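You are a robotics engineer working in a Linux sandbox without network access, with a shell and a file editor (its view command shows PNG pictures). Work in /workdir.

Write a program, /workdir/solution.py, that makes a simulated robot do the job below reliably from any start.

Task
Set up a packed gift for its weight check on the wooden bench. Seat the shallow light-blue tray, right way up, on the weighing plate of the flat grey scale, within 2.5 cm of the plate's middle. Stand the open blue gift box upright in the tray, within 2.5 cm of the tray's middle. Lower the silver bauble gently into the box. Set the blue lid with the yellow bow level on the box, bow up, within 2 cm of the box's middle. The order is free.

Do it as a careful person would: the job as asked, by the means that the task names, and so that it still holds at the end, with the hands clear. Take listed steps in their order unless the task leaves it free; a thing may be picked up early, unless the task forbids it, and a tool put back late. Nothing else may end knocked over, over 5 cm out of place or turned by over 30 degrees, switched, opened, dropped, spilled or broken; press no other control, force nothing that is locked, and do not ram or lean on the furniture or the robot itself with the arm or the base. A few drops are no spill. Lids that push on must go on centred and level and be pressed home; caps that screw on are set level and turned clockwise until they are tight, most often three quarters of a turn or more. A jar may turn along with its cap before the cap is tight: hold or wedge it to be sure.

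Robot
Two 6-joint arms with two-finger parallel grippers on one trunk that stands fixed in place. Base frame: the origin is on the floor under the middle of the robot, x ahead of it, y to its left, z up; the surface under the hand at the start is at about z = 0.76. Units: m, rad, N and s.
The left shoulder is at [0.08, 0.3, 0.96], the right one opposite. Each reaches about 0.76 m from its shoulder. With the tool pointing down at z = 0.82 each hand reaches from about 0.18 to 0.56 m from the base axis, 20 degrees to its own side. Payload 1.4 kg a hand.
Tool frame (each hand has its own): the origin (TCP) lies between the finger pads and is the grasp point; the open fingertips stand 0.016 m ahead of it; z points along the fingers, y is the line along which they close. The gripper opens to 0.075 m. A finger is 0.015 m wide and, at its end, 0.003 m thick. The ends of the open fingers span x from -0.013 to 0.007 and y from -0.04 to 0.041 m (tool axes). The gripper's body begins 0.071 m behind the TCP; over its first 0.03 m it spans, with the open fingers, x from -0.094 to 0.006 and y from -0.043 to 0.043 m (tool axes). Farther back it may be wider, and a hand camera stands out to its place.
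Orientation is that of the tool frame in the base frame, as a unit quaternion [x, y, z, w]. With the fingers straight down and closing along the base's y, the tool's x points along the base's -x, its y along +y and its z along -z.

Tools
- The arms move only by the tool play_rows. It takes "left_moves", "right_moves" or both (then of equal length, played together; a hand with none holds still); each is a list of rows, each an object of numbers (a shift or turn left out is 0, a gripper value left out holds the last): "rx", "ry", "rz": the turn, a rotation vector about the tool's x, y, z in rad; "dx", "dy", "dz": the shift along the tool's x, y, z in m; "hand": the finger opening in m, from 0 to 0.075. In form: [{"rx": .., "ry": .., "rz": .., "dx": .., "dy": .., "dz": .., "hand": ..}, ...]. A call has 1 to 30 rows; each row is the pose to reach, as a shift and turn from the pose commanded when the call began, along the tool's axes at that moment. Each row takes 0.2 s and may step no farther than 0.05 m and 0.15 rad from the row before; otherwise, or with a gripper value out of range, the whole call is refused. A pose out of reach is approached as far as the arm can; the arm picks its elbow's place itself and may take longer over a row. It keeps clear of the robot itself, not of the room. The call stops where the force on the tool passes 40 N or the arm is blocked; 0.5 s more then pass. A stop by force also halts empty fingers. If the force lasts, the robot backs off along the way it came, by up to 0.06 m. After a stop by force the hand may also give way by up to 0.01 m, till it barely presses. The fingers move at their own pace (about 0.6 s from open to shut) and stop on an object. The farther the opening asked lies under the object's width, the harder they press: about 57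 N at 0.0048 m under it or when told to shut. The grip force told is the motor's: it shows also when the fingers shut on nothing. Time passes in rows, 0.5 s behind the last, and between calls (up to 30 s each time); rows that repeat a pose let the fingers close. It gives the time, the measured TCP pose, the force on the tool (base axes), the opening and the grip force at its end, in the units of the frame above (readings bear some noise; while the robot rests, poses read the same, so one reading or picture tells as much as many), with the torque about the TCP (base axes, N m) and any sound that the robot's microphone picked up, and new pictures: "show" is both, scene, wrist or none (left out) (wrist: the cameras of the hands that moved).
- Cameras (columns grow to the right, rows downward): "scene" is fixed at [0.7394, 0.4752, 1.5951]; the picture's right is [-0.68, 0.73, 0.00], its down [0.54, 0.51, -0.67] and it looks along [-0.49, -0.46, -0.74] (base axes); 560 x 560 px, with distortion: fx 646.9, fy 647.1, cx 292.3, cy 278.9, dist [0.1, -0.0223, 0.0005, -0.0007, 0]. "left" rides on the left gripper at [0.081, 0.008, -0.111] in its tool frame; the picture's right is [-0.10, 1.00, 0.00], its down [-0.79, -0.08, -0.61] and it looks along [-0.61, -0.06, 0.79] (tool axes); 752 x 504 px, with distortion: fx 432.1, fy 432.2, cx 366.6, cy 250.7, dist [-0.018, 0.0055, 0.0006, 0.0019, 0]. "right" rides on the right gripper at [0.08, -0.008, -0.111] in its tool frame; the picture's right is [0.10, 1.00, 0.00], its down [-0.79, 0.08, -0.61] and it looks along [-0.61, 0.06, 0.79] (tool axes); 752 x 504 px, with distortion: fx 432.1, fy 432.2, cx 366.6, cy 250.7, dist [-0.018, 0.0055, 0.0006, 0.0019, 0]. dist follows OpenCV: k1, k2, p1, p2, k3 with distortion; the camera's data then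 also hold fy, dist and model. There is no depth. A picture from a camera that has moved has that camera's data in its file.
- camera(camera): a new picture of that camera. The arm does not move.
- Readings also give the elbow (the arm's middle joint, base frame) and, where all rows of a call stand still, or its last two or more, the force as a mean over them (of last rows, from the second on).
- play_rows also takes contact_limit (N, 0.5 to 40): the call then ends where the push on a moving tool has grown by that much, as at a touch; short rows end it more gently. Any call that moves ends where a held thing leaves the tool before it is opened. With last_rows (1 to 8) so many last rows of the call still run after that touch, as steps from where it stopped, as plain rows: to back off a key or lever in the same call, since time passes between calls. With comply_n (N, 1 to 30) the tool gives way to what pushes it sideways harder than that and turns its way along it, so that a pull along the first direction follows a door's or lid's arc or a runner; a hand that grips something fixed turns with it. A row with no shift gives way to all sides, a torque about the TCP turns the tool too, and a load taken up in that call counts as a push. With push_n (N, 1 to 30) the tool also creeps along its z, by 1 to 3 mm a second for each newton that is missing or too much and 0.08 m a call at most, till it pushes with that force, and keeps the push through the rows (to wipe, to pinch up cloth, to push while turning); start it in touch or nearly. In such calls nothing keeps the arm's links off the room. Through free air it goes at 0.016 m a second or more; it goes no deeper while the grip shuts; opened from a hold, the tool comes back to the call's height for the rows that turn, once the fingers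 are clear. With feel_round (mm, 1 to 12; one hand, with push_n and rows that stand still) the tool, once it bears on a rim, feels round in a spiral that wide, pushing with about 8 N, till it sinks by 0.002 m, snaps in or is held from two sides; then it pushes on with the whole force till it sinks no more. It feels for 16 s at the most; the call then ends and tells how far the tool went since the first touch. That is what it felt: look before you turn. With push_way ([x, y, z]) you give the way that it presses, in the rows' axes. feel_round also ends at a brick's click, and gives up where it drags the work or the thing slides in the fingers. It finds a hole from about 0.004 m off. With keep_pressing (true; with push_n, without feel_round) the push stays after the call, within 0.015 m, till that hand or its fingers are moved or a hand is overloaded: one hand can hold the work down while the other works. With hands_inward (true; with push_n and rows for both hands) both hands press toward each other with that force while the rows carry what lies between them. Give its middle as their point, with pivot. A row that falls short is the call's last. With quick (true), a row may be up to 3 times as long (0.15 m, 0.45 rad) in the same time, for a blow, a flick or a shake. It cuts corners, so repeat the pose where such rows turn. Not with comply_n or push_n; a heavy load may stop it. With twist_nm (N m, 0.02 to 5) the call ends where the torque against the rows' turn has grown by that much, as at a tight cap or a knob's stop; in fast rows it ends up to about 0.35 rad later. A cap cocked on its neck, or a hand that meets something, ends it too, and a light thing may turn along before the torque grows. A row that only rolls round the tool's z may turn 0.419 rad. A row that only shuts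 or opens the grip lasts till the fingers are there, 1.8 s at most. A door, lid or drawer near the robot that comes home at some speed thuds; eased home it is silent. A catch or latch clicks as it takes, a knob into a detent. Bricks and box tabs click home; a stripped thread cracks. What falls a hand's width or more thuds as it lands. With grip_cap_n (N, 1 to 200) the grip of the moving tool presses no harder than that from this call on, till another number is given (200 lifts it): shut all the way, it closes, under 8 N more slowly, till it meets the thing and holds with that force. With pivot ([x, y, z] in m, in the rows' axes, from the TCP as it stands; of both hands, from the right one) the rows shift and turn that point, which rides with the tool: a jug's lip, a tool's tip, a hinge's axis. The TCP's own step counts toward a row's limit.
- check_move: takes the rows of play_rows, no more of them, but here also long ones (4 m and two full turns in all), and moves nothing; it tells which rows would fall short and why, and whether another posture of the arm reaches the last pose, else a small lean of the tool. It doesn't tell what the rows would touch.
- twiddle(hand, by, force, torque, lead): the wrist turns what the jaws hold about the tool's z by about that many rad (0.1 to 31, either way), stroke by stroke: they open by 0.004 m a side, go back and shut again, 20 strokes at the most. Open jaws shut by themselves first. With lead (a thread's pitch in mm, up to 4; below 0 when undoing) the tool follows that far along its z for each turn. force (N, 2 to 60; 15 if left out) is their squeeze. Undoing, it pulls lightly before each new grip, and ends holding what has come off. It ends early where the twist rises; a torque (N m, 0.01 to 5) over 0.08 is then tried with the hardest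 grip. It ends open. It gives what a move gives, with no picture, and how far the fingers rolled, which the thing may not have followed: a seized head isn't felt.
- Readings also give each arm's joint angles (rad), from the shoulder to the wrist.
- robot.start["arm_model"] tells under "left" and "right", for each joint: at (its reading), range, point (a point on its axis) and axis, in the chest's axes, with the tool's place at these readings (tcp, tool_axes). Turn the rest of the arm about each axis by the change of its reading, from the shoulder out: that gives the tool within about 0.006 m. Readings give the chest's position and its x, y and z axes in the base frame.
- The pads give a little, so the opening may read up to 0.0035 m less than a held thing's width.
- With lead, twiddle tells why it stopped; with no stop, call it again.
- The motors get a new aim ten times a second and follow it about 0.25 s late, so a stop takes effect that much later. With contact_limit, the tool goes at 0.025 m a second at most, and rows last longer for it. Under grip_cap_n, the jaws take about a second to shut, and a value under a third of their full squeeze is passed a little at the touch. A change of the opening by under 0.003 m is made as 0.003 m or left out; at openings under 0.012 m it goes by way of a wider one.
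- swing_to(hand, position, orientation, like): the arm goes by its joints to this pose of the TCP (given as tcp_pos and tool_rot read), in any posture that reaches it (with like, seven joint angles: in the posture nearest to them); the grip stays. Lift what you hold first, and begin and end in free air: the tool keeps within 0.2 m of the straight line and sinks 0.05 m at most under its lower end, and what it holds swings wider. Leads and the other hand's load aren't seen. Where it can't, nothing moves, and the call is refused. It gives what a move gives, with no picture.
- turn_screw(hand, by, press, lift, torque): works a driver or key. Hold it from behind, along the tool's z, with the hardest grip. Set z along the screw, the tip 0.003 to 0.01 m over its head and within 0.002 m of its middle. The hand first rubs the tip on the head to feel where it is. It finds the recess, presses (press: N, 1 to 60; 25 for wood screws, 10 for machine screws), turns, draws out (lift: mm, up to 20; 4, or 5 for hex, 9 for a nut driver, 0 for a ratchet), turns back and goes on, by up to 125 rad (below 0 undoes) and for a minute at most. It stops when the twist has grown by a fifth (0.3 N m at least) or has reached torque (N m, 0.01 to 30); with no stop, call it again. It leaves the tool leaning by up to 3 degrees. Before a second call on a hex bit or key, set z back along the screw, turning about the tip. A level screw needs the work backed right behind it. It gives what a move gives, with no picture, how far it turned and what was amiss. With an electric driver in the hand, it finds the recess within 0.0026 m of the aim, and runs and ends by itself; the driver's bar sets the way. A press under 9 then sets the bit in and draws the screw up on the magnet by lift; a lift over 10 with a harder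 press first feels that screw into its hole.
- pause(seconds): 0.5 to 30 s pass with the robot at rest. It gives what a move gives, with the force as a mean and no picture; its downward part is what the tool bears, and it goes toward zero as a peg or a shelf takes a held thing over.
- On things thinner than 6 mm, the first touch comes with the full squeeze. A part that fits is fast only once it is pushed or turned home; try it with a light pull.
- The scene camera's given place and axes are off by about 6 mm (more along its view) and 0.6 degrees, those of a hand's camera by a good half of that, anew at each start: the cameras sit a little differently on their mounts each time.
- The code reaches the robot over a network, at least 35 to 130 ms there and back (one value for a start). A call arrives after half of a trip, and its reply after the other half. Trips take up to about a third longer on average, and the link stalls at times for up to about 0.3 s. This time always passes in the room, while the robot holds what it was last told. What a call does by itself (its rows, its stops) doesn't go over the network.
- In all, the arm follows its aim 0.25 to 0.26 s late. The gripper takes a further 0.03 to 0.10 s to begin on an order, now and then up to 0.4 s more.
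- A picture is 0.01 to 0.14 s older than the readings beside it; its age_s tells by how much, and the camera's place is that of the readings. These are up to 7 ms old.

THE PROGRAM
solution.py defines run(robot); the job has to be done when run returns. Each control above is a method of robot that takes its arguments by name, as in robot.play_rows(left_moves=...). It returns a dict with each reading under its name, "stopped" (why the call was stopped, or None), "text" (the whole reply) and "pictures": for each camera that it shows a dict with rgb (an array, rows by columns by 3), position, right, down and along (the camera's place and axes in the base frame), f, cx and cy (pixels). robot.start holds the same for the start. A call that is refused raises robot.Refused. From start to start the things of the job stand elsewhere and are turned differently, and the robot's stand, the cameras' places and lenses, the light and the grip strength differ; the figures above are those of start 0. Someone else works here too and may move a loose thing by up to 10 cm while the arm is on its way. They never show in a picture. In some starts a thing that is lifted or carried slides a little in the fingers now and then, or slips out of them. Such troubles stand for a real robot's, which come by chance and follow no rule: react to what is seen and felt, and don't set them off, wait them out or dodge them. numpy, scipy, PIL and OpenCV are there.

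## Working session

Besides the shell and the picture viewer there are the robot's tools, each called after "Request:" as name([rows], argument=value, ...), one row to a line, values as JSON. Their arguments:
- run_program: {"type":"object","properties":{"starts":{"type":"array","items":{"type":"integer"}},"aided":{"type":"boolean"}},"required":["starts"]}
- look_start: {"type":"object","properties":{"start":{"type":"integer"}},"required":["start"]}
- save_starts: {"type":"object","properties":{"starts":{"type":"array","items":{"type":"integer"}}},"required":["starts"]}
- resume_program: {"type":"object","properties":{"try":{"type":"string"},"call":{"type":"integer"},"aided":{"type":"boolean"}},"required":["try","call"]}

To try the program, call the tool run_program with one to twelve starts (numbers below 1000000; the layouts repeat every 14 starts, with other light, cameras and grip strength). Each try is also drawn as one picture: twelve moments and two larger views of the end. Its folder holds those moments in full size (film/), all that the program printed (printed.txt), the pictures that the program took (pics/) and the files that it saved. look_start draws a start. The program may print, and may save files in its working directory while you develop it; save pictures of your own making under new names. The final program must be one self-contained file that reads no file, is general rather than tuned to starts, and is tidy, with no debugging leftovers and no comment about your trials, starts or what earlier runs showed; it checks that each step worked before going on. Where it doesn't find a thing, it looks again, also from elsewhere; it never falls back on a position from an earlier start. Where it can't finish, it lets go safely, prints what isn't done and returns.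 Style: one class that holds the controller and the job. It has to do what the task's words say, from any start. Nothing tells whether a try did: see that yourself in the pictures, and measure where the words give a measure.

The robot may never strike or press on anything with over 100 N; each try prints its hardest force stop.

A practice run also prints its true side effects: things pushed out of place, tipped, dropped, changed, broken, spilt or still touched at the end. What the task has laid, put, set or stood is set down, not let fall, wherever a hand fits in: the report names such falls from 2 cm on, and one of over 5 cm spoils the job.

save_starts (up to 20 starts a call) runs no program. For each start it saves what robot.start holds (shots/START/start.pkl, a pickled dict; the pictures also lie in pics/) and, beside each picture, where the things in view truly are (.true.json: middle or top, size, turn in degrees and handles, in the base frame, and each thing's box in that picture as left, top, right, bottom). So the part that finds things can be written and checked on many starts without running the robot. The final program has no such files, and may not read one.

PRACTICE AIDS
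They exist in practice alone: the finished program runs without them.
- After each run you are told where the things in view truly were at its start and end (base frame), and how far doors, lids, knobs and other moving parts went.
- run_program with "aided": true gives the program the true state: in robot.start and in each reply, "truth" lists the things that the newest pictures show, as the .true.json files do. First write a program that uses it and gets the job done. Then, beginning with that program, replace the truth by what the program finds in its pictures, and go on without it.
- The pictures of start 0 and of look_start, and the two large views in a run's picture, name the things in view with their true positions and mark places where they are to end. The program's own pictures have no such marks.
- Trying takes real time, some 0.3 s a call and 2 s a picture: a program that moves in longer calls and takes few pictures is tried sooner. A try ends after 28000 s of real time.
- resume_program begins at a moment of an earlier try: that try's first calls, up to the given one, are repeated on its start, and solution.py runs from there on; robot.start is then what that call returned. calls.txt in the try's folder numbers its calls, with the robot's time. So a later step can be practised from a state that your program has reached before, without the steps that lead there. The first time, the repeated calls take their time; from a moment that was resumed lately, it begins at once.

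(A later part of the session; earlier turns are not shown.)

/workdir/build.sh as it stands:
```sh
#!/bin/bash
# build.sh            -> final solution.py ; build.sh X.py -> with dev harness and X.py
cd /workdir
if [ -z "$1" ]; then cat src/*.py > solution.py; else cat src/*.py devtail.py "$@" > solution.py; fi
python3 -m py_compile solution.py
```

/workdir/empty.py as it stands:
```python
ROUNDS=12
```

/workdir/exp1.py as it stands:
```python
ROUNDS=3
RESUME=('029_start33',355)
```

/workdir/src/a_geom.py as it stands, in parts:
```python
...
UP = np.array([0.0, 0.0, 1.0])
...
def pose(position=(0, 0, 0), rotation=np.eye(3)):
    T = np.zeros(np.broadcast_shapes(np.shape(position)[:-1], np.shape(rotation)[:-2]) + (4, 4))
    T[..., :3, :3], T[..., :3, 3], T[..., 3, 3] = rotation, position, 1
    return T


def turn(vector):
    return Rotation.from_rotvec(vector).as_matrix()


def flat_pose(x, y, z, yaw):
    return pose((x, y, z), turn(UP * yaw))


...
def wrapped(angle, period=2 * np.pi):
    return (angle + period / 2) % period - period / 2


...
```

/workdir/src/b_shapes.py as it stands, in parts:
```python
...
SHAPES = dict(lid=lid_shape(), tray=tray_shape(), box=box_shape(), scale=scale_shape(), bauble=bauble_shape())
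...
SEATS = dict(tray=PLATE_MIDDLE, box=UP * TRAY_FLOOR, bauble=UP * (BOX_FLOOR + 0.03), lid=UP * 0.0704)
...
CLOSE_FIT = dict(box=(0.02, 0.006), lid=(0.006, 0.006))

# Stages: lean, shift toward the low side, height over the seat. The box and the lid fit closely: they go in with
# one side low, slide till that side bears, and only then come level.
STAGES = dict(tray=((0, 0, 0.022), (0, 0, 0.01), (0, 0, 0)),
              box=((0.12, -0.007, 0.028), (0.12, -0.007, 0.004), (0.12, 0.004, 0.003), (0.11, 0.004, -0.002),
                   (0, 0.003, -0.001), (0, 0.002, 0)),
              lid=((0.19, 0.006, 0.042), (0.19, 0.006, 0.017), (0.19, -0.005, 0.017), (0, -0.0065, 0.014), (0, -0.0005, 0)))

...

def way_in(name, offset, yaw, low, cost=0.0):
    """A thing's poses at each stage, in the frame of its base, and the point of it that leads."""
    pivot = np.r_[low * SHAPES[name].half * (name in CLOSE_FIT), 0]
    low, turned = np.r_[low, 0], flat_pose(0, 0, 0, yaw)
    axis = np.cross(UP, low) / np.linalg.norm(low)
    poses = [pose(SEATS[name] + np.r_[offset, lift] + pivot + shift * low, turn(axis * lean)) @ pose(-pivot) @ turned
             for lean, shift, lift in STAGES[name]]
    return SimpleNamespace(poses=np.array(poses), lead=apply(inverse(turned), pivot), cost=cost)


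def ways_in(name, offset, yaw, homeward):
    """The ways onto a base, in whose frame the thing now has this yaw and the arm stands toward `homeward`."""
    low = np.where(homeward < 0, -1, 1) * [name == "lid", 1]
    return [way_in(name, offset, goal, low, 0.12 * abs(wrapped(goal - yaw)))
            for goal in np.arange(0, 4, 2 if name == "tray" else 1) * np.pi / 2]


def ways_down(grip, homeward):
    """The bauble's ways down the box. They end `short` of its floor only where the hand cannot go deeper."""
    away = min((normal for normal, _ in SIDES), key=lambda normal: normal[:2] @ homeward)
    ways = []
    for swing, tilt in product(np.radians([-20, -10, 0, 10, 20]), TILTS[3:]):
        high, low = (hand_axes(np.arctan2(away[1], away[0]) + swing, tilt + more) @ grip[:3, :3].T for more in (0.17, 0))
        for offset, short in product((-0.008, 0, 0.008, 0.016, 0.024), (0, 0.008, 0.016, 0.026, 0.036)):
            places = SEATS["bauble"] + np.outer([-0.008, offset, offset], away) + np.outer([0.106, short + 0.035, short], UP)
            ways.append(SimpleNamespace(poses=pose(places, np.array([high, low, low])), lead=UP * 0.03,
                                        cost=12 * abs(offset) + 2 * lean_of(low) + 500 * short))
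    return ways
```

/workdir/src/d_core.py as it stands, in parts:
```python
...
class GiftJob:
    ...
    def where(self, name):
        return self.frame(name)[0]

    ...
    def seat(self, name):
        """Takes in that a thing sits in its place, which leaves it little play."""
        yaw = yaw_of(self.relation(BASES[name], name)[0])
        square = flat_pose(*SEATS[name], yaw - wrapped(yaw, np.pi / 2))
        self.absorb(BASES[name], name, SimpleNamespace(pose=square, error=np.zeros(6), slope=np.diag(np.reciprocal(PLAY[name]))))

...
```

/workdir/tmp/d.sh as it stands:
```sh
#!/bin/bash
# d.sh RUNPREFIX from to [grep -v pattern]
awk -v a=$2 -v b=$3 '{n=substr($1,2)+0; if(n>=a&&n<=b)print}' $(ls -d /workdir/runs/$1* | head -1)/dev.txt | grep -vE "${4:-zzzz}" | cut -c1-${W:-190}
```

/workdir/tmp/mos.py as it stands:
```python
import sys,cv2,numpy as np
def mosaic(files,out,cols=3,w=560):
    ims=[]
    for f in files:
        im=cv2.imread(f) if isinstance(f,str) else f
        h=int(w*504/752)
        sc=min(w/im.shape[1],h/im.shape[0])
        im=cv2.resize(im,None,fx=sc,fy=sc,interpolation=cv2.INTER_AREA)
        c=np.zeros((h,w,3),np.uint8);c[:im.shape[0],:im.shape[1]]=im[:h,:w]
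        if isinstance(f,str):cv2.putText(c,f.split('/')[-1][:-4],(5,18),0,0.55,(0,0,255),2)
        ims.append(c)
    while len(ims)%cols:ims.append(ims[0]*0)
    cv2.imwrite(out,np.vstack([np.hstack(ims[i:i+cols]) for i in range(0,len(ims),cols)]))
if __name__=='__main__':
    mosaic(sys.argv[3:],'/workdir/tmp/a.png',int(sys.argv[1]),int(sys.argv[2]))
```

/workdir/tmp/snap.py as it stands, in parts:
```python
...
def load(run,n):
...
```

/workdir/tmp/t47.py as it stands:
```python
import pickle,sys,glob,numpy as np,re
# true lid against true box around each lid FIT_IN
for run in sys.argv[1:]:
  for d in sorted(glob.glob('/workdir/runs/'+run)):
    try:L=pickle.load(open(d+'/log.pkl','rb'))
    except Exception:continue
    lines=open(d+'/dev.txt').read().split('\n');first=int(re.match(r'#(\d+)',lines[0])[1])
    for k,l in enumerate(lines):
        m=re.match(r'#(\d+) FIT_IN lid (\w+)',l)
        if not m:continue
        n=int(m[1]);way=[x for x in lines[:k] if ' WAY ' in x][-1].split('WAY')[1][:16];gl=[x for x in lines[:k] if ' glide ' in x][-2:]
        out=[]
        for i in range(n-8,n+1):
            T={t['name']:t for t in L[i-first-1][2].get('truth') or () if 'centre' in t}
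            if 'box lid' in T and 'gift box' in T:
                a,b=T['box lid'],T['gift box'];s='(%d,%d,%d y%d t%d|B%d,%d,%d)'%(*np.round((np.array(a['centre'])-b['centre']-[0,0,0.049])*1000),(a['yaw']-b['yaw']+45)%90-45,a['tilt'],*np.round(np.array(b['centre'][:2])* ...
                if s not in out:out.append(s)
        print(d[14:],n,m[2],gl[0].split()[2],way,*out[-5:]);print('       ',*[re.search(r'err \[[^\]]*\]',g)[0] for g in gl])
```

```bash
cd /workdir; python3 - <<'EOF'
def sub(path, old, new, count=1):
    s=open(path).read(); assert s.count(old)>=1, (path, old); open(path,'w').write(s.replace(old,new,count))
b='src/b_shapes.py'
sub(b,'''# Stages: lean, shift toward the low side, height over the seat. The box and the lid fit closely: they go in with
# one side low, slide till that side bears, and only then come level.
''','''# Stages: lean, shift toward the low side, height over the seat. The box and the lid fit closely: they go in with
# one side low, slide till that side bears, and only then come level. The lid has a low corner, and its two walls
# there come to bear in turn, since one that bears would drag the box along before the other.
''')
sub(b,'''              lid=((0.19, 0.006, 0.042), (0.19, 0.006, 0.017), (0.19, -0.005, 0.017), (0, -0.0065, 0.014), (0, -0.0005, 0)))''',
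'''              lid=((0.19, 0.006, 0.042), (0.19, 0.006, 0.017), (0.19, (-0.005, 0.006), 0.017), (0.19, (-0.005, -0.007), 0.017),
                   (0, (-0.006, -0.008), 0.014), (0, -0.0005, 0)))''')
s=open(b).read()
i,j=s.index('def way_in('),s.index('def ways_down(')
s=s[:i]+'''def ways_in(name, offset, yaw, homeward):
    """The ways onto a base, in whose frame the thing now has this yaw and the arm stands toward `homeward`.

    Each has the thing's poses at the stages, in that frame, and the point of it that leads."""
    low, order = np.where(homeward < 0, -1, 1) * [name == "lid", 1], np.argsort(-np.abs(homeward))
    pivot = np.r_[low * SHAPES[name].half * (name in CLOSE_FIT), 0]
    axis = np.cross(UP, np.r_[low, 0]) / np.linalg.norm(low)
    poses = np.array([pose(SEATS[name] + np.r_[offset + low * np.resize(shift, 2)[order], lift] + pivot, turn(axis * lean))
                      for lean, shift, lift in STAGES[name]]) @ pose(-pivot)
    return [SimpleNamespace(poses=poses @ flat_pose(0, 0, 0, goal), lead=pivot @ turn(UP * goal), cost=0.12 * abs(wrapped(goal - yaw)))
            for goal in np.arange(0, 4, 2 if name == "tray" else 1) * np.pi / 2]


'''+s[j:]
open(b,'w').write(s)
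EOF
cat > tmp/t48.py <<'EOF'
exec(open('/workdir/tmp/off.py').read())
new=ways_in
ns={};exec(''.join(open('/workdir/tmp/src_bak7/'+f).read() for f in('a_geom.py','b_shapes.py')),ns)
for name in('tray','box','lid'):
  for h in ([.5,.3],[-.3,.5],[.3,-.5]):
    A,B=new(name,np.array([.003,-.005]),.4,np.array(h)),ns['ways_in'](name,np.array([.003,-.005]),.4,np.array(h))
    print(name,max(np.abs(a.poses[[0,1,-1]]-b.poses[[0,1,-1]]).max()+np.abs(a.lead-b.lead).max()+abs(a.cost-b.cost) for a,b in zip(A,B)))
print(A[0].poses[:,:3,3]*1000)
EOF
python3 tmp/t48.py; ./build.sh exp1.py
```

```text
tray 0.0
tray 0.0
tray 0.0
box 6.938893903907228e-18
box 6.938893903907228e-18
box 0.0
lid 0.0
lid 0.0
lid 1.3877787807814457e-17
[[ 10.25 -12.25 130.99]
 [ 10.25 -12.25 105.99]
 [ 10.25  -1.25 105.99]
 [ -2.75  -1.25 105.99]
 [ -5.     1.    84.4 ]
 [  2.5   -4.5   70.4 ]]
```

Request:
resume_program(try="029_start33", call=355, aided=true)

```text
start 33: the program ran to its end; ended at 936 s after 65 calls; force stops 0; side effects: none; picture: runs/031_start33/film.png
truly, at the start (base frame, m): weighing tray middle [0.377, 0.213, 0.766], turned -90.0 degrees; parcel scale pan top [0.658, 0.03, 0.778], turned -90.0 degrees; gift box middle [0.511, -0.213, 0.808], turned 80.0 degrees; weighing tray floor top [0.377, 0.213, 0.762], turned -90.0 degrees; round bauble middle [0.661, 0.183, 0.797], turned 105.0 degrees; gift box top [0.511, -0.213, 0.764], turned 80.0 degrees; box lid middle [0.418, 0.032, 0.786], turned 173.0 degrees; stock card middle [0.625, -0.4, 0.76], turned -87.0 degrees; tall glitter penguin middle [0.682, 0.401, 0.942], turned -98.0 degrees; parcel scale tare button middle [0.554, -0.025, 0.779], slid to -0.0 (shut 0.0, open 0.002); ink pad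 middle [0.75, -0.33, 0.768], turned -90.0 degrees; parcel scale middle [0.64, 0.03, 0.769], turned -90.0 degrees
truly, at the end (base frame, m): weighing tray middle [0.66, 0.03, 0.784], turned -91.0 degrees; gift box middle [0.657, 0.023, 0.828], turned 89.0 degrees; box lid middle [0.657, 0.024, 0.877], turned 180.0 degrees; parcel scale tare button middle [0.554, -0.025, 0.779], slid to -0.0 (shut 0.0, open 0.002); stock card middle [0.625, -0.4, 0.76], turned -87.0 degrees; tall glitter penguin middle [0.682, 0.401, 0.942], turned -98.0 degrees
truly, parts that move: parcel scale tare button slides from 0 (shut) to 2 (open) mm: -0 at the start, -0 to -0 on the way, -0 at the end; printer switch turns from 9 (shut) to -9 (open) degrees: 9 at the start, 9 to 9 on the way, 9 at the end; print key slides from 0 (shut) to 2 (open) mm: -0 at the start, -0 to -0 on the way, -0 at the end; printer lid turns from 0 (shut) to 100 (open) degrees: -0 at the start, -0 to -0 on the way, -0 at the end; top right bench drawer slides from 0 (shut) to 420 (open) mm: 0 at the start, 0 to 0 on the way, 0 at the end
The gift is packed and stands on the scale.
```

```bash
cd /workdir; python3 tmp/t47.py '031*'; grep -E 'CENTRE|FIT_IN|placed' runs/031_start33/dev.txt
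echo "ROUNDS=12" > empty.py; ./build.sh empty.py
```

```text
031_start33 399 True right  tilt 69 hd 6 se (-3,-7,34 y-1 t11|B703,-5,0) (-4,-3,32 y-1 t10|B707,-2,0) (0,0,18 y-1 t3|B707,-1,0) (1,1,13 y0 t0|B708,0,0) (1,1,13 y0 t0|B708,1,0)
        err [-1.1 -1.1 -3.2 -0.1  0.3  0.1] err [-1.  -0.1 -1.2  0.   0.   0.1]
#362 placed {'box', 'bauble'} box [-11.2  -0.5   0. ] 0.0 bauble [ -1.1 -11.3  -0. ] 0.1
#399 FIT_IN lid True
#399 CENTRE before [-48.5  21.2  -0. ]
#408 CENTRE after [-1.8  0.7 -0. ]
#420 placed {'lid', 'box', 'tray', 'bauble'} lid [ 1.2 -0.2  0.6] 0.1 box [-7.1  2.1 -0. ] 0.0 tray [0.6 1.6 0. ] 0.0 bauble [ -1.1 -11.3  -0. ] 0.1
```

Request:
run_program(starts=[103,108,109,102,101,111,107], aided=false)

```text
start 103: the program ran to its end; ended at 486 s after 214 calls; force stops 0; side effects: none; picture: runs/032_start103/film.png
truly, at the start (base frame, m): weighing tray middle [0.377, 0.213, 0.766], turned -90.0 degrees; parcel scale pan top [0.658, 0.03, 0.778], turned -90.0 degrees; gift box middle [0.511, -0.213, 0.808], turned 80.0 degrees; weighing tray floor top [0.377, 0.213, 0.762], turned -90.0 degrees; round bauble middle [0.661, 0.183, 0.797], turned 105.0 degrees; gift box top [0.511, -0.213, 0.764], turned 80.0 degrees; box lid middle [0.418, 0.032, 0.786], turned 173.0 degrees; stock card middle [0.625, -0.4, 0.76], turned -87.0 degrees; tall glitter penguin middle [0.682, 0.401, 0.942], turned -98.0 degrees; parcel scale tare button middle [0.554, -0.025, 0.779], slid to -0.0 (shut 0.0, open 0.002); ink pad middle [0.75, -0.33, 0.768], turned -90.0 degrees; small glitter penguin middle [0.441, 0.68, 0.886], turned -90.0 degrees; parcel scale middle [0.64, 0.03, 0.769], turned -90.0 degrees
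truly, at the end (base frame, m): weighing tray middle [0.659, 0.024, 0.784], turned -89.0 degrees; gift box middle [0.661, 0.023, 0.828], turned 91.0 degrees; box lid middle [0.661, 0.022, 0.877], turned -179.0 degrees; parcel scale tare button middle [0.554, -0.025, 0.779], slid to -0.0 (shut 0.0, open 0.002); stock card middle [0.625, -0.4, 0.76], turned -87.0 degrees; tall glitter penguin middle [0.682, 0.401, 0.942], turned -98.0 degrees
truly, parts that move: parcel scale tare button slides from 0 (shut) to 2 (open) mm: -0 at the start, -0 to -0 on the way, -0 at the end; top right bench drawer slides from 0 (shut) to 420 (open) mm: 0 at the start, 0 to 0 on the way, 0 at the end; middle right bench drawer slides from 0 (shut) to 420 (open) mm: 0 at the start, 0 to 0 on the way, 0 at the end; printer switch turns from 9 (shut) to -9 (open) degrees: 9 at the start, 9 to 9 on the way, 9 at the end; print key slides from 0 (shut) to 2 (open) mm: -0 at the start, -0 to -0 on the way, -0 at the end; turntable switch turns from 9 (shut) to -9 (open) degrees: 9 at the start, 9 to 9 on the way, 9 at the end; printer lid turns from 0 (shut) to 100 (open) degrees: -0 at the start, -0 to -0 on the way, -0 at the end
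The gift is packed and stands on the scale.

start 108: the program ran to its end; ended at 800 s after 367 calls; force stops 0; side effects: none; picture: runs/032_start108/film.png
truly, at the start (base frame, m): weighing tray middle [0.436, 0.245, 0.766], turned -90.0 degrees; parcel scale pan top [0.658, -0.02, 0.778], turned -90.0 degrees; gift box middle [0.546, -0.282, 0.808], turned -106.0 degrees; weighing tray floor top [0.436, 0.245, 0.762], turned -90.0 degrees; round bauble middle [0.709, 0.174, 0.797], turned 94.0 degrees; box lid middle [0.406, -0.044, 0.786], turned 67.0 degrees; tall glitter penguin middle [0.682, 0.351, 0.942], turned -98.0 degrees; parcel scale tare button middle [0.554, -0.075, 0.779], slid to -0.0 (shut 0.0, open 0.002); stock card middle [0.625, -0.45, 0.76], turned -87.0 degrees; ink pad middle [0.75, -0.38, 0.768], turned -90.0 degrees; parcel scale middle [0.64, -0.02, 0.769], turned -90.0 degrees
truly, at the end (base frame, m): weighing tray middle [0.657, -0.014, 0.784], turned 90.0 degrees; gift box middle [0.659, -0.011, 0.828], turned -91.0 degrees; box lid middle [0.659, -0.01, 0.877], turned -1.0 degrees; parcel scale tare button middle [0.554, -0.075, 0.779], slid to -0.0 (shut 0.0, open 0.002); tall glitter penguin middle [0.682, 0.351, 0.942], turned -98.0 degrees; stock card middle [0.625, -0.45, 0.76], turned -87.0 degrees
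truly, parts that move: parcel scale tare button slides from 0 (shut) to 2 (open) mm: -0 at the start, -0 to -0 on the way, -0 at the end; top right bench drawer slides from 0 (shut) to 420 (open) mm: 0 at the start, 0 to 0 on the way, 0 at the end; middle right bench drawer slides from 0 (shut) to 420 (open) mm: 0 at the start, 0 to 0 on the way, 0 at the end; print key slides from 0 (shut) to 2 (open) mm: -0 at the start, -0 to -0 on the way, -0 at the end; turntable switch turns from 9 (shut) to -9 (open) degrees: 9 at the start, 9 to 9 on the way, 9 at the end; printer switch turns from 9 (shut) to -9 (open) degrees: 9 at the start, 9 to 9 on the way, 9 at the end; printer lid turns from 0 (shut) to 100 (open) degrees: -0 at the start, -0 to -0 on the way, -0 at the end; price checker switch turns from 9 (shut) to -9 (open) degrees: 9 at the start, 9 to 9 on the way, 9 at the end
Trouble: the left arm did not finish its move (stopped in row 5 (left hand): the held thing left the tool; the commanded pose is now the measured one).
Trouble: the left hand cannot get at the tray.
Trouble: the tray hangs so that it cannot be brought to its place.
Trouble: the tray hangs so that it cannot be brought to its place.
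Trouble: the left arm did not finish its move (stopped in row 14 (left hand): the held thing left the tool; the commanded pose is now the measured one).
The gift is packed and stands on the scale.

start 109: the program ran to its end; ended at 672 s after 298 calls; force stops 0; side effects: none; picture: runs/032_start109/film.png
truly, at the start (base frame, m): weighing tray middle [0.272, 0.182, 0.766], turned -90.0 degrees; parcel scale pan top [0.558, -0.02, 0.778], turned -90.0 degrees; gift box middle [0.612, -0.202, 0.808], turned -71.0 degrees; weighing tray floor top [0.272, 0.182, 0.762], turned -90.0 degrees; round bauble middle [0.598, 0.136, 0.797], turned -92.0 degrees; gift box top [0.612, -0.202, 0.764], turned -71.0 degrees; box lid middle [0.31, -0.051, 0.786], turned 146.0 degrees; stock card middle [0.525, -0.45, 0.76], turned -87.0 degrees; parcel scale tare button middle [0.454, -0.075, 0.779], slid to -0.0 (shut 0.0, open 0.002); ink pad middle [0.65, -0.38, 0.768], turned -90.0 degrees; tall glitter penguin middle [0.582, 0.351, 0.942], turned -98.0 degrees; parcel scale middle [0.54, -0.02, 0.769], turned -90.0 degrees; rubber stamp middle [0.67, -0.495, 0.799], turned 0.0 degrees; turntable switch middle [0.769, -0.38, 0.788], turned to 9.0 degrees (shut 9.0, open -9.0)
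truly, at the end (base frame, m): weighing tray middle [0.564, -0.026, 0.784], turned -88.0 degrees; gift box middle [0.563, -0.027, 0.828], turned -88.0 degrees; box lid middle [0.563, -0.027, 0.877], turned 92.0 degrees; tall glitter penguin middle [0.582, 0.351, 0.942], turned -98.0 degrees; parcel scale tare button middle [0.454, -0.075, 0.779], slid to -0.0 (shut 0.0, open 0.002); stock card middle [0.525, -0.45, 0.76], turned -87.0 degrees; parcel scale middle [0.54, -0.02, 0.769], turned -90.0 degrees; top right bench drawer middle [0.47, 0.12, 0.629], slid to 0.0 (shut 0.0, open 0.42); ink pad middle [0.65, -0.38, 0.768], turned -90.0 degrees
truly, parts that move: parcel scale tare button slides from 0 (shut) to 2 (open) mm: -0 at the start, -0 to -0 on the way, -0 at the end; turntable switch turns from 9 (shut) to -9 (open) degrees: 9 at the start, 9 to 9 on the way, 9 at the end; top right bench drawer slides from 0 (shut) to 420 (open) mm: 0 at the start, 0 to 0 on the way, 0 at the end; middle right bench drawer slides from 0 (shut) to 420 (open) mm: 0 at the start, 0 to 0 on the way, 0 at the end; print key slides from 0 (shut) to 2 (open) mm: -0 at the start, -0 to -0 on the way, -0 at the end; turntable plate turns from 0 (shut) to 360 (open) degrees: -0 at the start, -0 to -0 on the way, -0 at the end; printer switch turns from 9 (shut) to -9 (open) degrees: 9 at the start, 9 to 9 on the way, 9 at the end; printer lid turns from 0 (shut) to 100 (open) degrees: -0 at the start, -0 to -0 on the way, -0 at the end
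Trouble: the tray hangs so that it cannot be brought to its place.
The gift is packed and stands on the scale.

start 102: the program ran to its end; ended at 513 s after 216 calls; force stops 0; side effects: none; picture: runs/032_start102/film.png
truly, at the start (base frame, m): weighing tray middle [0.504, 0.295, 0.766], turned -90.0 degrees; parcel scale pan top [0.658, -0.02, 0.778], turned -90.0 degrees; gift box middle [0.556, -0.221, 0.808], turned 19.0 degrees; weighing tray floor top [0.504, 0.295, 0.762], turned -90.0 degrees; round bauble middle [0.711, 0.164, 0.797], turned 55.0 degrees; gift box top [0.556, -0.221, 0.764], turned 19.0 degrees; box lid middle [0.421, 0.087, 0.786], turned -3.0 degrees; parcel scale tare button middle [0.554, -0.075, 0.779], slid to -0.0 (shut 0.0, open 0.002); tall glitter penguin middle [0.682, 0.351, 0.942], turned -98.0 degrees; stock card middle [0.625, -0.45, 0.76], turned -87.0 degrees; small glitter penguin middle [0.441, 0.63, 0.886], turned -90.0 degrees; ink pad middle [0.75, -0.38, 0.768], turned -90.0 degrees; parcel scale middle [0.64, -0.02, 0.769], turned -90.0 degrees
truly, at the end (base frame, m): weighing tray middle [0.659, -0.013, 0.784], turned -90.0 degrees; gift box middle [0.661, -0.01, 0.828], turned 0.0 degrees; box lid middle [0.661, -0.009, 0.877], turned 0.0 degrees; parcel scale tare button middle [0.554, -0.075, 0.779], slid to -0.0 (shut 0.0, open 0.002); small glitter penguin middle [0.441, 0.63, 0.886], turned -90.0 degrees; tall glitter penguin middle [0.682, 0.351, 0.942], turned -98.0 degrees
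truly, parts that move: parcel scale tare button slides from 0 (shut) to 2 (open) mm: -0 at the start, -0 to -0 on the way, -0 at the end; top right bench drawer slides from 0 (shut) to 420 (open) mm: 0 at the start, 0 to 0 on the way, 0 at the end; second left bench drawer slides from 0 (shut) to 420 (open) mm: 0 at the start, 0 to 0 on the way, 0 at the end; middle right bench drawer slides from 0 (shut) to 420 (open) mm: 0 at the start, 0 to 0 on the way, 0 at the end; printer switch turns from 9 (shut) to -9 (open) degrees: 9 at the start, 9 to 9 on the way, 9 at the end; print key slides from 0 (shut) to 2 (open) mm: -0 at the start, -0 to -0 on the way, -0 at the end; turntable switch turns from 9 (shut) to -9 (open) degrees: 9 at the start, 9 to 9 on the way, 9 at the end; printer lid turns from 0 (shut) to 100 (open) degrees: -0 at the start, -0 to -0 on the way, -0 at the end
The gift is packed and stands on the scale.

start 101: the program ran to its end; ended at 558 s after 250 calls; force stops 0; side effects: none; picture: runs/032_start101/film.png
truly, at the start (base frame, m): weighing tray middle [0.329, 0.24, 0.766], turned -90.0 degrees; parcel scale pan top [0.608, -0.02, 0.778], turned -90.0 degrees; gift box middle [0.453, -0.264, 0.808], turned 80.0 degrees; round bauble middle [0.63, 0.174, 0.797], turned 3.0 degrees; gift box top [0.453, -0.264, 0.764], turned 80.0 degrees; box lid middle [0.38, -0.012, 0.786], turned -82.0 degrees; tall glitter penguin middle [0.632, 0.351, 0.942], turned -98.0 degrees; stock card middle [0.575, -0.45, 0.76], turned -87.0 degrees; parcel scale tare button middle [0.504, -0.075, 0.779], slid to -0.0 (shut 0.0, open 0.002); ink pad middle [0.7, -0.38, 0.768], turned -90.0 degrees; small glitter penguin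 middle [0.391, 0.63, 0.886], turned -90.0 degrees; parcel scale middle [0.59, -0.02, 0.769], turned -90.0 degrees; rubber stamp middle [0.72, -0.495, 0.799], turned 0.0 degrees; turntable switch middle [0.819, -0.38, 0.788], turned to 9.0 degrees (shut 9.0, open -9.0)
truly, at the end (base frame, m): weighing tray middle [0.603, -0.018, 0.784], turned -90.0 degrees; gift box middle [0.604, -0.013, 0.828], turned 90.0 degrees; box lid middle [0.604, -0.012, 0.877], turned 180.0 degrees; parcel scale tare button middle [0.504, -0.075, 0.779], slid to -0.0 (shut 0.0, open 0.002); tall glitter penguin middle [0.64, 0.36, 0.942], turned -90.0 degrees; small glitter penguin middle [0.391, 0.63, 0.886], turned -90.0 degrees; stock card middle [0.575, -0.45, 0.76], turned -87.0 degrees
truly, parts that move: parcel scale tare button slides from 0 (shut) to 2 (open) mm: -0 at the start, -0 to -0 on the way, -0 at the end; turntable switch turns from 9 (shut) to -9 (open) degrees: 9 at the start, 9 to 9 on the way, 9 at the end; top right bench drawer slides from 0 (shut) to 420 (open) mm: 0 at the start, 0 to 0 on the way, 0 at the end; middle right bench drawer slides from 0 (shut) to 420 (open) mm: 0 at the start, 0 to 0 on the way, 0 at the end; printer switch turns from 9 (shut) to -9 (open) degrees: 9 at the start, 9 to 9 on the way, 9 at the end; print key slides from 0 (shut) to 2 (open) mm: -0 at the start, -0 to -0 on the way, -0 at the end; printer lid turns from 0 (shut) to 100 (open) degrees: -0 at the start, -0 to -0 on the way, -0 at the end; price checker switch turns from 9 (shut) to -9 (open) degrees: 9 at the start, 9 to 9 on the way, 9 at the end
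Trouble: the left arm did not finish its move (stopped in row 11 (left hand): the held thing left the tool; the commanded pose is now the measured one).
The gift is packed and stands on the scale.

start 111: the program ran to its end; ended at 513 s after 240 calls; force stops 0; side effects: none; picture: runs/032_start111/film.png
truly, at the start (base frame, m): weighing tray middle [0.351, 0.275, 0.766], turned -90.0 degrees; parcel scale pan top [0.608, 0.03, 0.778], turned -90.0 degrees; gift box middle [0.484, -0.208, 0.808], turned 138.0 degrees; weighing tray floor top [0.351, 0.275, 0.762], turned -90.0 degrees; round bauble middle [0.709, 0.199, 0.797], turned -41.0 degrees; gift box top [0.484, -0.208, 0.764], turned 138.0 degrees; box lid middle [0.371, 0.034, 0.786], turned -7.0 degrees; stock card middle [0.575, -0.4, 0.76], turned -87.0 degrees; tall glitter penguin middle [0.632, 0.401, 0.942], turned -98.0 degrees; ink pad middle [0.7, -0.33, 0.768], turned -90.0 degrees; parcel scale tare button middle [0.504, -0.025, 0.779], slid to -0.0 (shut 0.0, open 0.002); parcel scale middle [0.59, 0.03, 0.769], turned -90.0 degrees; small glitter penguin middle [0.391, 0.68, 0.886], turned -90.0 degrees
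truly, at the end (base frame, m): weighing tray middle [0.606, 0.034, 0.784], turned -91.0 degrees; gift box middle [0.609, 0.035, 0.828], turned 179.0 degrees; box lid middle [0.61, 0.035, 0.877], turned 179.0 degrees; parcel scale tare button middle [0.504, -0.025, 0.779], slid to -0.0 (shut 0.0, open 0.002); tall glitter penguin middle [0.632, 0.401, 0.942], turned -98.0 degrees; stock card middle [0.575, -0.4, 0.76], turned -87.0 degrees; small glitter penguin middle [0.391, 0.68, 0.886], turned -90.0 degrees; top right bench drawer middle [0.52, 0.17, 0.629], slid to 0.0 (shut 0.0, open 0.42)
truly, parts that move: parcel scale tare button slides from 0 (shut) to 2 (open) mm: -0 at the start, -0 to -0 on the way, -0 at the end; top right bench drawer slides from 0 (shut) to 420 (open) mm: 0 at the start, 0 to 0 on the way, 0 at the end; middle right bench drawer slides from 0 (shut) to 420 (open) mm: 0 at the start, 0 to 0 on the way, 0 at the end; printer switch turns from 9 (shut) to -9 (open) degrees: 9 at the start, 9 to 9 on the way, 9 at the end; print key slides from 0 (shut) to 2 (open) mm: -0 at the start, -0 to -0 on the way, -0 at the end; turntable switch turns from 9 (shut) to -9 (open) degrees: 9 at the start, 9 to 9 on the way, 9 at the end; printer lid turns from 0 (shut) to 100 (open) degrees: -0 at the start, -0 to -0 on the way, -0 at the end; price checker switch turns from 9 (shut) to -9 (open) degrees: 9 at the start, 9 to 9 on the way, 9 at the end
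The gift is packed and stands on the scale.

start 107: the program ran to its end; ended at 468 s after 209 calls; force stops 0; side effects: none; picture: runs/032_start107/film.png
truly, at the start (base frame, m): weighing tray middle [0.472, 0.357, 0.766], turned -90.0 degrees; parcel scale pan top [0.658, 0.03, 0.778], turned -90.0 degrees; gift box middle [0.466, -0.253, 0.808], turned 158.0 degrees; weighing tray floor top [0.472, 0.357, 0.762], turned -90.0 degrees; round bauble middle [0.7, 0.204, 0.797], turned 162.0 degrees; gift box top [0.466, -0.253, 0.764], turned 158.0 degrees; box lid middle [0.389, -0.004, 0.786], turned 26.0 degrees; small glitter penguin middle [0.441, 0.68, 0.886], turned -90.0 degrees; stock card middle [0.625, -0.4, 0.76], turned -87.0 degrees; parcel scale tare button middle [0.554, -0.025, 0.779], slid to -0.0 (shut 0.0, open 0.002); ink pad middle [0.75, -0.33, 0.768], turned -90.0 degrees; tall glitter penguin middle [0.682, 0.401, 0.942], turned -98.0 degrees; top left bench drawer middle [0.57, 0.73, 0.647], slid to 0.0 (shut 0.0, open 0.42); parcel scale middle [0.64, 0.03, 0.769], turned -90.0 degrees
truly, at the end (base frame, m): weighing tray middle [0.66, 0.031, 0.784], turned -90.0 degrees; gift box middle [0.663, 0.026, 0.828], turned -180.0 degrees; box lid middle [0.663, 0.025, 0.877], turned 0.0 degrees; parcel scale tare button middle [0.554, -0.025, 0.779], slid to -0.0 (shut 0.0, open 0.002); tall glitter penguin middle [0.682, 0.401, 0.942], turned -98.0 degrees; stock card middle [0.625, -0.4, 0.76], turned -87.0 degrees
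truly, parts that move: parcel scale tare button slides from 0 (shut) to 2 (open) mm: -0 at the start, -0 to -0 on the way, -0 at the end; top left bench drawer slides from 0 (shut) to 420 (open) mm: 0 at the start, 0 to 0 on the way, 0 at the end; top right bench drawer slides from 0 (shut) to 420 (open) mm: 0 at the start, 0 to 0 on the way, 0 at the end; middle right bench drawer slides from 0 (shut) to 420 (open) mm: 0 at the start, 0 to 0 on the way, 0 at the end; printer switch turns from 9 (shut) to -9 (open) degrees: 9 at the start, 9 to 9 on the way, 9 at the end; print key slides from 0 (shut) to 2 (open) mm: -0 at the start, -0 to -0 on the way, -0 at the end; left cupboard door turns from 0 (shut) to 100 (open) degrees: 0 at the start, 0 to 0 on the way, 0 at the end; printer lid turns from 0 (shut) to 100 (open) degrees: -0 at the start, -0 to -0 on the way, -0 at the end
Trouble: the tray is not where it was.
The gift is packed and stands on the scale.
```

```bash
cd /workdir; for s in 101 108 109; do echo == $s; grep -E 'PLAN|PICK|WAY|SAY|SURVEY|FIT_IN|CENTRE|placed|seek ' runs/032_start$s/dev.txt | grep -vE 'PLAN none' | cut -c1-150 | awk '!(/PLAN/ && $1==p){print} {p=(/PLAN/?$1:"")}'; done
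```

```text
== 101
#0 seek scale True [582.1 -19.9 760. ] ['scene', 'right', 'left']
#0 seek box True [ 447.2 -263.8  760. ] ['scene', 'right']
#0 seek tray False  []
#0 seek lid True [371.6 -12.4 759.8] ['scene', 'right']
#0 seek bauble False  []
#0 SURVEY
#6 seek tray True [322.5 244.2 760.1] ['scene', 'left', 'right']
#6 seek bauble True [625.5 178.4 789.9] ['scene', 'left']
#6 placed set()
#6 PLAN tray left tilt 37>37 hd -90>-90 at [-69.  11.] seat [ 0. -5.  0.] c1.13
#6 PICK tray left [254.5 255.2 780.9]
#20 WAY tilt 37 hd -90 seat [ 0. -5.  0.] c0.28
#21 SAY Trouble: the left arm did not finish its move (stopped in row 11 (left hand): the held thing left the tool; the commanded pose is now the meas
#21 SURVEY
#28 placed set()
#28 PLAN tray left tilt 41>41 hd -88>-90 at [-69.  11.] seat [ 0. -5.  0.] c1.90
#28 PICK tray left [254.5 220.3 780.1]
#42 WAY tilt 41 hd -89 seat [ 0. -5.  0.] c0.15
#61 SURVEY
#66 placed {'tray'} tray [ 0.2 -4.9 -0. ] 0.0
#66 PLAN box right tilt 33>33 hd -10>0 at [-10. -64.] seat [0. 2. 0.] c0.60
#66 PICK box right [ 438.6 -323.2  847.6]
#84 WAY tilt 33 hd -0 seat [0. 2. 0.] c0.03
#118 FIT_IN box True
#123 SURVEY
#129 placed {'tray', 'box'} tray [ 1.3 -9.6  0.1] 0.0 box [ 0.8  1.3 -0.3] 0.0
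#129 PLAN bauble left tilt 29>49 hd -21>-0 at [-9.  0.] seat [  0. -24.   8.] c13.61
#129 PICK bauble left [621.9 175.8 794.8]
#173 WAY tilt 45 hd -0 seat [  0. -16.   8.] c8.89
#194 SURVEY
#199 seek bauble False  []
#204 placed {'tray', 'box', 'bauble'} tray [ 0.9 -7.8  0.1] 0.1 box [ 0.4  1.8 -0.1] 0.1 bauble [  1.4 -13.7  -0. ] 0.1
#204 PLAN lid right tilt 45>45 hd 103>5 at [-12.  -1.] seat [ 1. -1.  0.] c1.00
#204 PICK lid right [381.  -25.6 808. ]
#219 WAY tilt 45 hd 6 seat [ 1. -1.  0.] c0.24
#239 FIT_IN lid True
#239 CENTRE before [ 6.6 -0.2 -0. ]
#239 CENTRE after [ 6.6 -0.2 -0. ]
#244 SURVEY
#250 placed {'tray', 'box', 'lid', 'bauble'} tray [-1.  -4.1  0.2] 0.0 box [ 4.9 -0.7 -0. ] 0.0 lid [ 0.6 -0.6  0.2] 0.2 bauble [  1.7 -14.7  -0.4] 0.
#250 SAY The gift is packed and stands on the scale.
== 108
#0 seek scale True [643.6 -13.9 760. ] ['scene', 'right']
#0 seek box True [ 551.2 -276.9  759.9] ['scene', 'right']
#0 seek tray True [435.6 250.2 760. ] ['scene', 'left']
#0 seek lid True [407.2 -38.9 760. ] ['scene', 'right']
#0 seek bauble True [709.3 180.8 790. ] ['scene']
#0 SURVEY
#5 placed set()
#5 PLAN tray left tilt 41>41 hd 1>1 at [-13.  83.] seat [ 0. -5.  0.] c0.81
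#5 PICK tray left [418.6 330.5 780.1]
#21 WAY tilt 41 hd 1 seat [ 0. -5.  0.] c0.04
#22 SAY Trouble: the left arm did not finish its move (stopped in row 5 (left hand): the held thing left the tool; the commanded pose is now the measu
#22 SURVEY
#29 placed set()
#29 PLAN tray left tilt 33>33 hd 1>1 at [-41.  83.] seat [ 0. -5.  0.] c1.67
#29 PICK tray left [384.7 331.  781.6]
#35 SAY Trouble: the left hand cannot get at the tray.
#35 SURVEY
#39 placed set()
#39 PLAN tray left tilt 45>45 hd 1>1 at [17. 84.] seat [ 0. -5.  0.] c2.45
#39 PICK tray left [392.  337.3 779.6]
#52 WAY tilt 41 hd -179 seat [ 0. -5.  0.] cinf
#52 SAY Trouble: the tray hangs so that it cannot be brought to its place.
#52 SURVEY
#60 placed set()
#60 PLAN tray left tilt 45>45 hd 0>1 at [17. 84.] seat [ 0. -5.  0.] c3.75
#63 PLAN tray left tilt 33>33 hd -0>1 at [-41.  83.] seat [ 0. -5.  0.] c3.06
#63 PICK tray left [388.6 334.5 779.4]
#76 WAY tilt 41 hd -180 seat [ 0. -5.  0.] cinf
#76 SAY Trouble: the tray hangs so that it cannot be brought to its place.
#76 SURVEY
#84 placed set()
#84 PLAN tray left tilt 43>41 hd 1>1 at [18. 84.] seat [ 0. -5.  0.] c5.77
#87 PLAN tray left tilt 41>41 hd -0>1 at [18. 84.] seat [ 0. -5.  0.] c5.65
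#87 PICK tray left [296.  253.1 782.8]
#110 SURVEY
#114 placed set()
#114 PLAN tray left tilt 37>37 hd -91>0 at [-12.  83.] seat [ 0. -5.  0.] c2.85
#114 PICK tray left [448.3 248.9 780.8]
#129 WAY tilt 37 hd 1 seat [ 0. -5.  0.] c0.35
#130 SAY Trouble: the left arm did not finish its move (stopped in row 14 (left hand): the held thing left the tool; the commanded pose is now the mea
#130 SURVEY
#136 placed set()
#136 PLAN tray left tilt 33>33 hd -79>0 at [-41.  83.] seat [ 0. -5.  0.] c3.32
#139 PLAN tray left tilt 33>33 hd -90>0 at [-41.  83.] seat [ 0. -5.  0.] c3.39
#139 PICK tray left [445.8 224.3 781.5]
#155 WAY tilt 33 hd 1 seat [ 0. -5.  0.] c0.22
#172 SURVEY
#177 placed {'tray'} tray [ 1.2 -5.   0.6] 0.2
#177 PLAN box right tilt 49>49 hd -16>-0 at [-12. -63.] seat [ 0. -2.  0.] c0.89
#177 PICK box right [ 509.5 -342.   844.9]
#202 WAY tilt 49 hd -0 seat [ 0. -2.  0.] c0.07
#230 FIT_IN box True
#237 SURVEY
#244 placed {'tray', 'box'} tray [-0.  -5.5  0.3] 0.1 box [-2.3 -1.2  0. ] 0.1
#244 PLAN bauble(cap) left tilt 57>57 hd 30>-0 at [-13.  -0.] seat [  0. -24.   0.] c11.27
#244 PICK bauble left [690.2 165.6 835.2]
#280 WAY tilt 57 hd -0 seat [  0. -24.   0.] c1.07
#299 SURVEY
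#304 seek bauble False  []
#309 placed {'tray', 'bauble', 'box'} tray [ 0.  -5.4  0.2] 0.0 bauble [  1.1 -25.9  -0. ] 0.1 box [-2.3 -1.3 -0.2] 0.0
#309 PLAN lid right tilt 57>57 hd 73>5 at [-13.  -1.] seat [ 1. -1.  0.] c1.64
#309 PICK lid right [395.6 -58.7 805.5]
#332 WAY tilt 59 hd 5 seat [ 1. -1.  0.] c0.20
#356 FIT_IN lid True
#356 CENTRE before [ 1.5 -4.6 -0. ]
#356 CENTRE after [ 1.5 -4.6 -0. ]
#361 SURVEY
#367 placed {'lid', 'tray', 'bauble', 'box'} lid [ 0.2 -0.6  0.2] 0.3 tray [-5.4 -0.5  0.3] 0.0 bauble [  1.3 -26.2  -0. ] 0.2 box [-4.1  1.2 -0. ] 0.
#367 SAY The gift is packed and stands on the scale.
== 109
#0 seek scale True [546.6 -18.7 760. ] ['scene']
#0 seek box True [ 615.8 -198.9  760. ] ['scene', 'right']
#0 seek tray True [277.4 186.7 760. ] ['scene', 'left']
#0 seek lid True [314.4 -47.2 760. ] ['scene']
#0 seek bauble True [602.9 139.7 790. ] ['scene']
#0 SURVEY
#5 placed set()
#5 PLAN tray left tilt 9>9 hd 90>-90 at [-68.   6.] seat [ 0. -5.  0.] c2.19
#5 PICK tray left [338.  180.  783.2]
#19 WAY tilt 9 hd -89 seat [ 0. -5.  0.] cinf
#19 SAY Trouble: the tray hangs so that it cannot be brought to its place.
#19 SURVEY
#27 placed set()
#30 PLAN tray left tilt 17>17 hd -90>-90 at [-68.   7.] seat [ 0. -5.  0.] c0.81
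#30 PICK tray left [339.3 189.  783.2]
#48 SURVEY
#53 placed set()
#53 PLAN tray left tilt 17>17 hd -90>-90 at [-68.   7.] seat [ 0. -5.  0.] c1.08
#53 PICK tray left [251.4 205.9 783.3]
#67 WAY tilt 17 hd -90 seat [ 0. -5.  0.] c0.13
#85 SURVEY
#90 placed {'tray'} tray [ 0.2 -4.   0.1] 0.1
#90 PLAN box right tilt 29>29 hd 19>0 at [ -9. -64.] seat [-3.  2.  0.] c0.57
#90 PICK box right [ 620.5 -261.8  848.5]
#112 WAY tilt 29 hd 1 seat [-3.  2.  0.] c0.04
#131 FIT_IN box False
#148 FIT_IN box False
#164 FIT_IN box True
#170 SURVEY
#176 placed {'box', 'tray'} box [-1.2 -0.  -0.2] 0.1 tray [ 1.   1.1 -0.1] 0.0
#176 PLAN bauble left tilt 25>33 hd -0>2 at [-8. -0.] seat [0. 0. 0.] c4.31
#176 PICK bauble left [583.6 137.8 795.3]
#192 WAY tilt 33 hd 2 seat [ 0. -8.  0.] c3.64
#212 SURVEY
#217 placed {'bauble', 'box', 'tray'} bauble [ 1.3 -9.5 -0. ] 0.1 box [-1.8 -1.3 -0.2] 0.1 tray [1.6 2.2 0.1] 0.1
#220 PLAN lid right tilt 37>37 hd 96>8 at [-11.  -2.] seat [ 1. -1.  0.] c0.96
#220 PICK lid right [305.5 -53.5 812.2]
#240 SURVEY
#245 placed {'bauble', 'box', 'tray'} bauble [ 1.5 -9.9 -0.1] 0.2 box [-1.7 -1.2 -0.1] 0.1 tray [1.9 1.9 0.1] 0.1
#245 PLAN lid left tilt 53>53 hd -84>-82 at [-2. 13.] seat [-1. -1.  0.] c1.02
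#245 PICK lid left [320.  -27.1 806.5]
#261 WAY tilt 53 hd -82 seat [-1. -1.  0.] c0.10
#284 FIT_IN lid True
#284 CENTRE before [-9.6  6.9 -0. ]
#287 CENTRE after [-5.8  5.5 -0. ]
#292 SURVEY
#298 placed {'bauble', 'lid', 'box', 'tray'} bauble [ 1.8 -9.5 -0.3] 0.1 lid [-0.4 -0.2  0.3] 0.2 box [-0.8  0.9 -0. ] 0.0 tray [5.6 5.7 0.2] 0.1
#298 SAY The gift is packed and stands on the scale.
```

View /workdir/runs/032_start101/film.png

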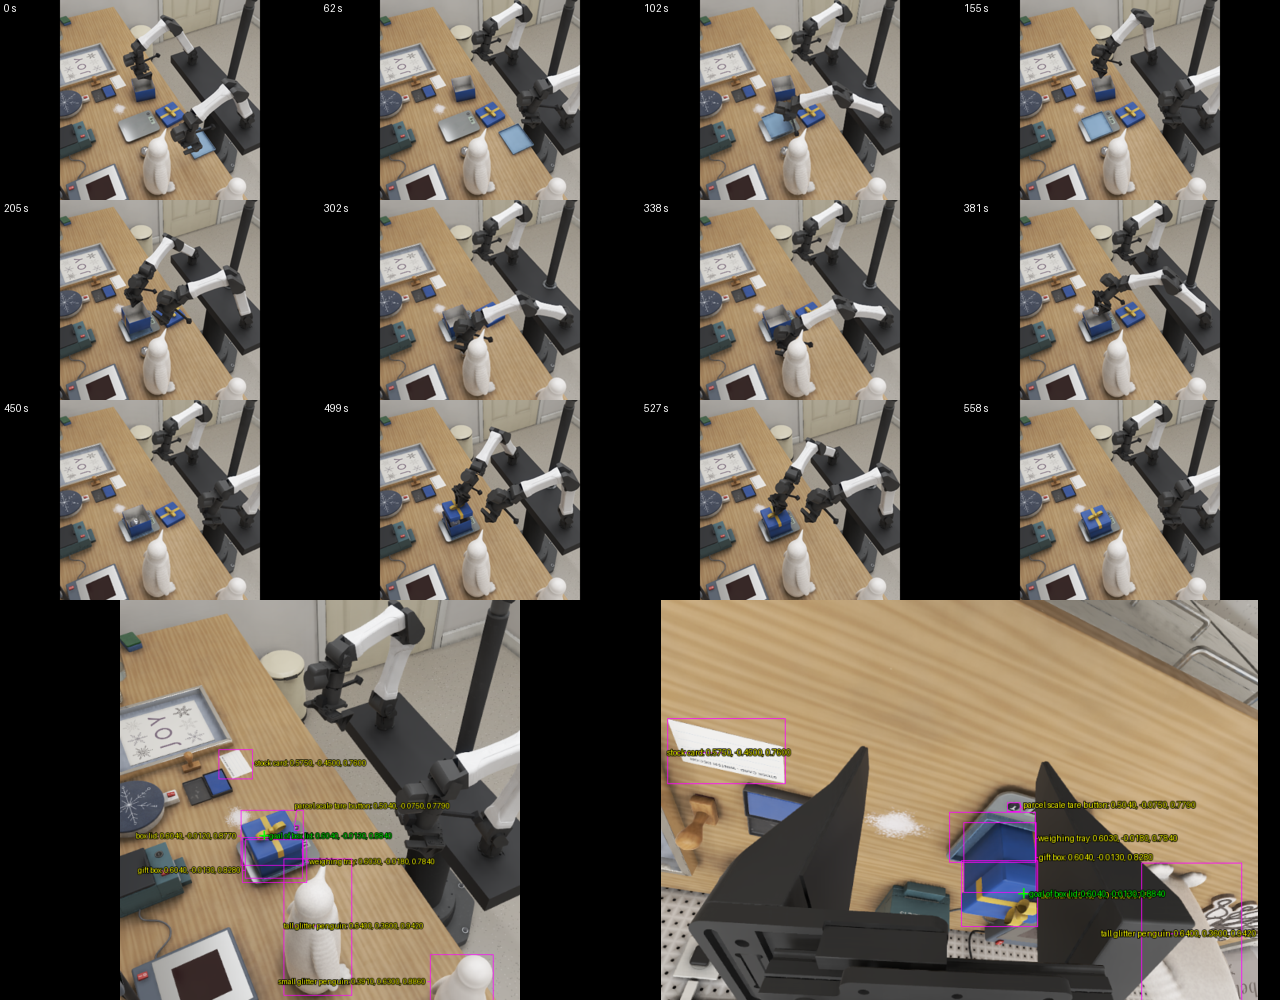

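```bash
cd /workdir; W=170 tmp/d.sh 032_start101 128 176 'PLAN none|truth|look scene'; ls runs/032_start101/film | head -20; python3 - <<'EOF'
import sys;sys.path.insert(0,'/workdir/tmp')
import pickle,cv2,glob,numpy as np
from mos import mosaic
ims=[]
for f in sorted(glob.glob('/workdir/runs/032_start101/snap1[2-7]*.pkl')):
    c,p,_=pickle.load(open(f,'rb'));n=int(f[-7:-4])
    if c=='scene' and 126<=n<=178:
        im=cv2.imdecode(p['rgb'],1)[:,:,::-1];im=cv2.resize(im[250:560,130:440],None,fx=1.6,fy=1.6,interpolation=cv2.INTER_CUBIC);cv2.putText(im,str(n),(5,30),0,1,(0,0,255),2);ims.append(im)
mosaic(ims[:9],'/workdir/tmp/a.png',3,500)
EOF
```

```text
#128 look left pic 63  lid:116/0/0.99/0.95/s0 (tray:15/0/0.88/0.91) (box:16/0/1.00/0.97) scale:28/0/1.00/0.35/s3 bauble:42/1/0.91/0.66/s2
#129 look right pic 64  lid:102/0/0.96/0.91/s2 tray:25/0/1.00/0.91/s2 box:27/0/1.00/0.98/s4 (scale:23/0/1.00/0.04)
#129 placed {'tray', 'box'} tray [ 1.3 -9.6  0.1] 0.0 box [ 0.8  1.3 -0.3] 0.0
#129 PLAN bauble left tilt 29>49 hd -21>-0 at [-9.  0.] seat [  0. -24.   8.] c13.61
#129 PICK bauble left [621.9 175.8 794.8]
#131 glide left 361 to [604. 183. 872.] top 980 err [ 0.2 -0.5  4.1  0.1 -0.2  0.5] F [-8.0, 1.0, -0.1] gap 0.075
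#133 look left pic 66  tray:64/0/0.98/0.90/s1 box:46/1/0.98/0.97/s1 scale:55/0/1.00/0.64/s13 bauble:95/5/0.79/0.57/s1
#134 glide left 44 to [622. 176. 837.] top 877 err [ 0.1 -8.2  8.7 -0.6 -1.  -1.1] F [-6.3, 1.3, 2.3] gap 0.0748
#140 settle 7 calls miss 1.7 [ 1.4  3.   0.2 -0.3  0.2  0.3]
#142 look left pic 68  box:20/0/0.95/0.95/s9 scale:42/0/0.93/0.65/s11 bauble:99/5/0.82/0.60/s2
#149 settle 7 calls miss 1.1 [-0.5  1.8  1.3  0.2  0.2  0.4]
#151 look left pic 70  box:22/0/0.96/0.86/s5 scale:40/0/0.83/0.77/s10 bauble:101/5/0.84/0.63/s0
#152 glide left 41 to [622. 176. 795.] top 836 err [-0.9  8.9 -8.5  0.6  0.7  1. ] F [-5.6, -0.2, 1.1] gap 0.075
#158 settle 7 calls miss 1.4 [ 1.5 -0.8 -0.2 -0.2 -1.   0.1]
#160 look left pic 72  scale:28/0/1.00/0.40/s9 bauble:111/1/0.93/0.65/s2
#162 settle 2 calls miss 0.7 [-0.2 -0.6 -0.  -0.2 -0.6 -0.2]
#164 look left pic 74  scale:27/0/1.00/0.40/s1 bauble:106/2/0.88/0.57/s4
#166 settle 2 calls miss 1.0 [ 0.3 -0.6 -1.1  0.1 -1.  -0. ]
#168 look left pic 76  scale:29/0/1.00/0.40/s1 bauble:111/1/0.93/0.64/s2
#169 fingers left 0.0 {'grip_cap_n': 7} -> 0.0589 11.6 
#170 fingers left 0.0 {'grip_cap_n': 12} -> 0.0589 11.5 
#171 glide left 20 to [620. 176. 816.] top 816 err [-1.7  1.4 -3.4  0.4  0.4  0.1] F [-0.4, 0.0, -1.0] gap 0.0589
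#173 look left pic 78  tray:50/1/0.98/0.88/s1 box:29/1/0.97/0.94/s7 (scale:42/0/1.00/0.40) bauble:72/3/0.81/0.65/s1
#173    in hand [-0.5  0.3  0.1 -0.2  1.5  0.1]
#173 WAY tilt 45 hd -0 seat [  0. -16.   8.] c8.89
#175 glide left 239 to [578. -21. 921.] top 934 err [-2.7  2.2 -3.8  1.   0.4  0.1] F [-1.7, 3.0, -0.2] gap 0.0589
00_0s.png
01_62s.png
02_102s.png
03_155s.png
04_205s.png
05_302s.png
06_338s.png
07_381s.png
08_450s.png
09_499s.png
10_527s.png
11_558s.png
```

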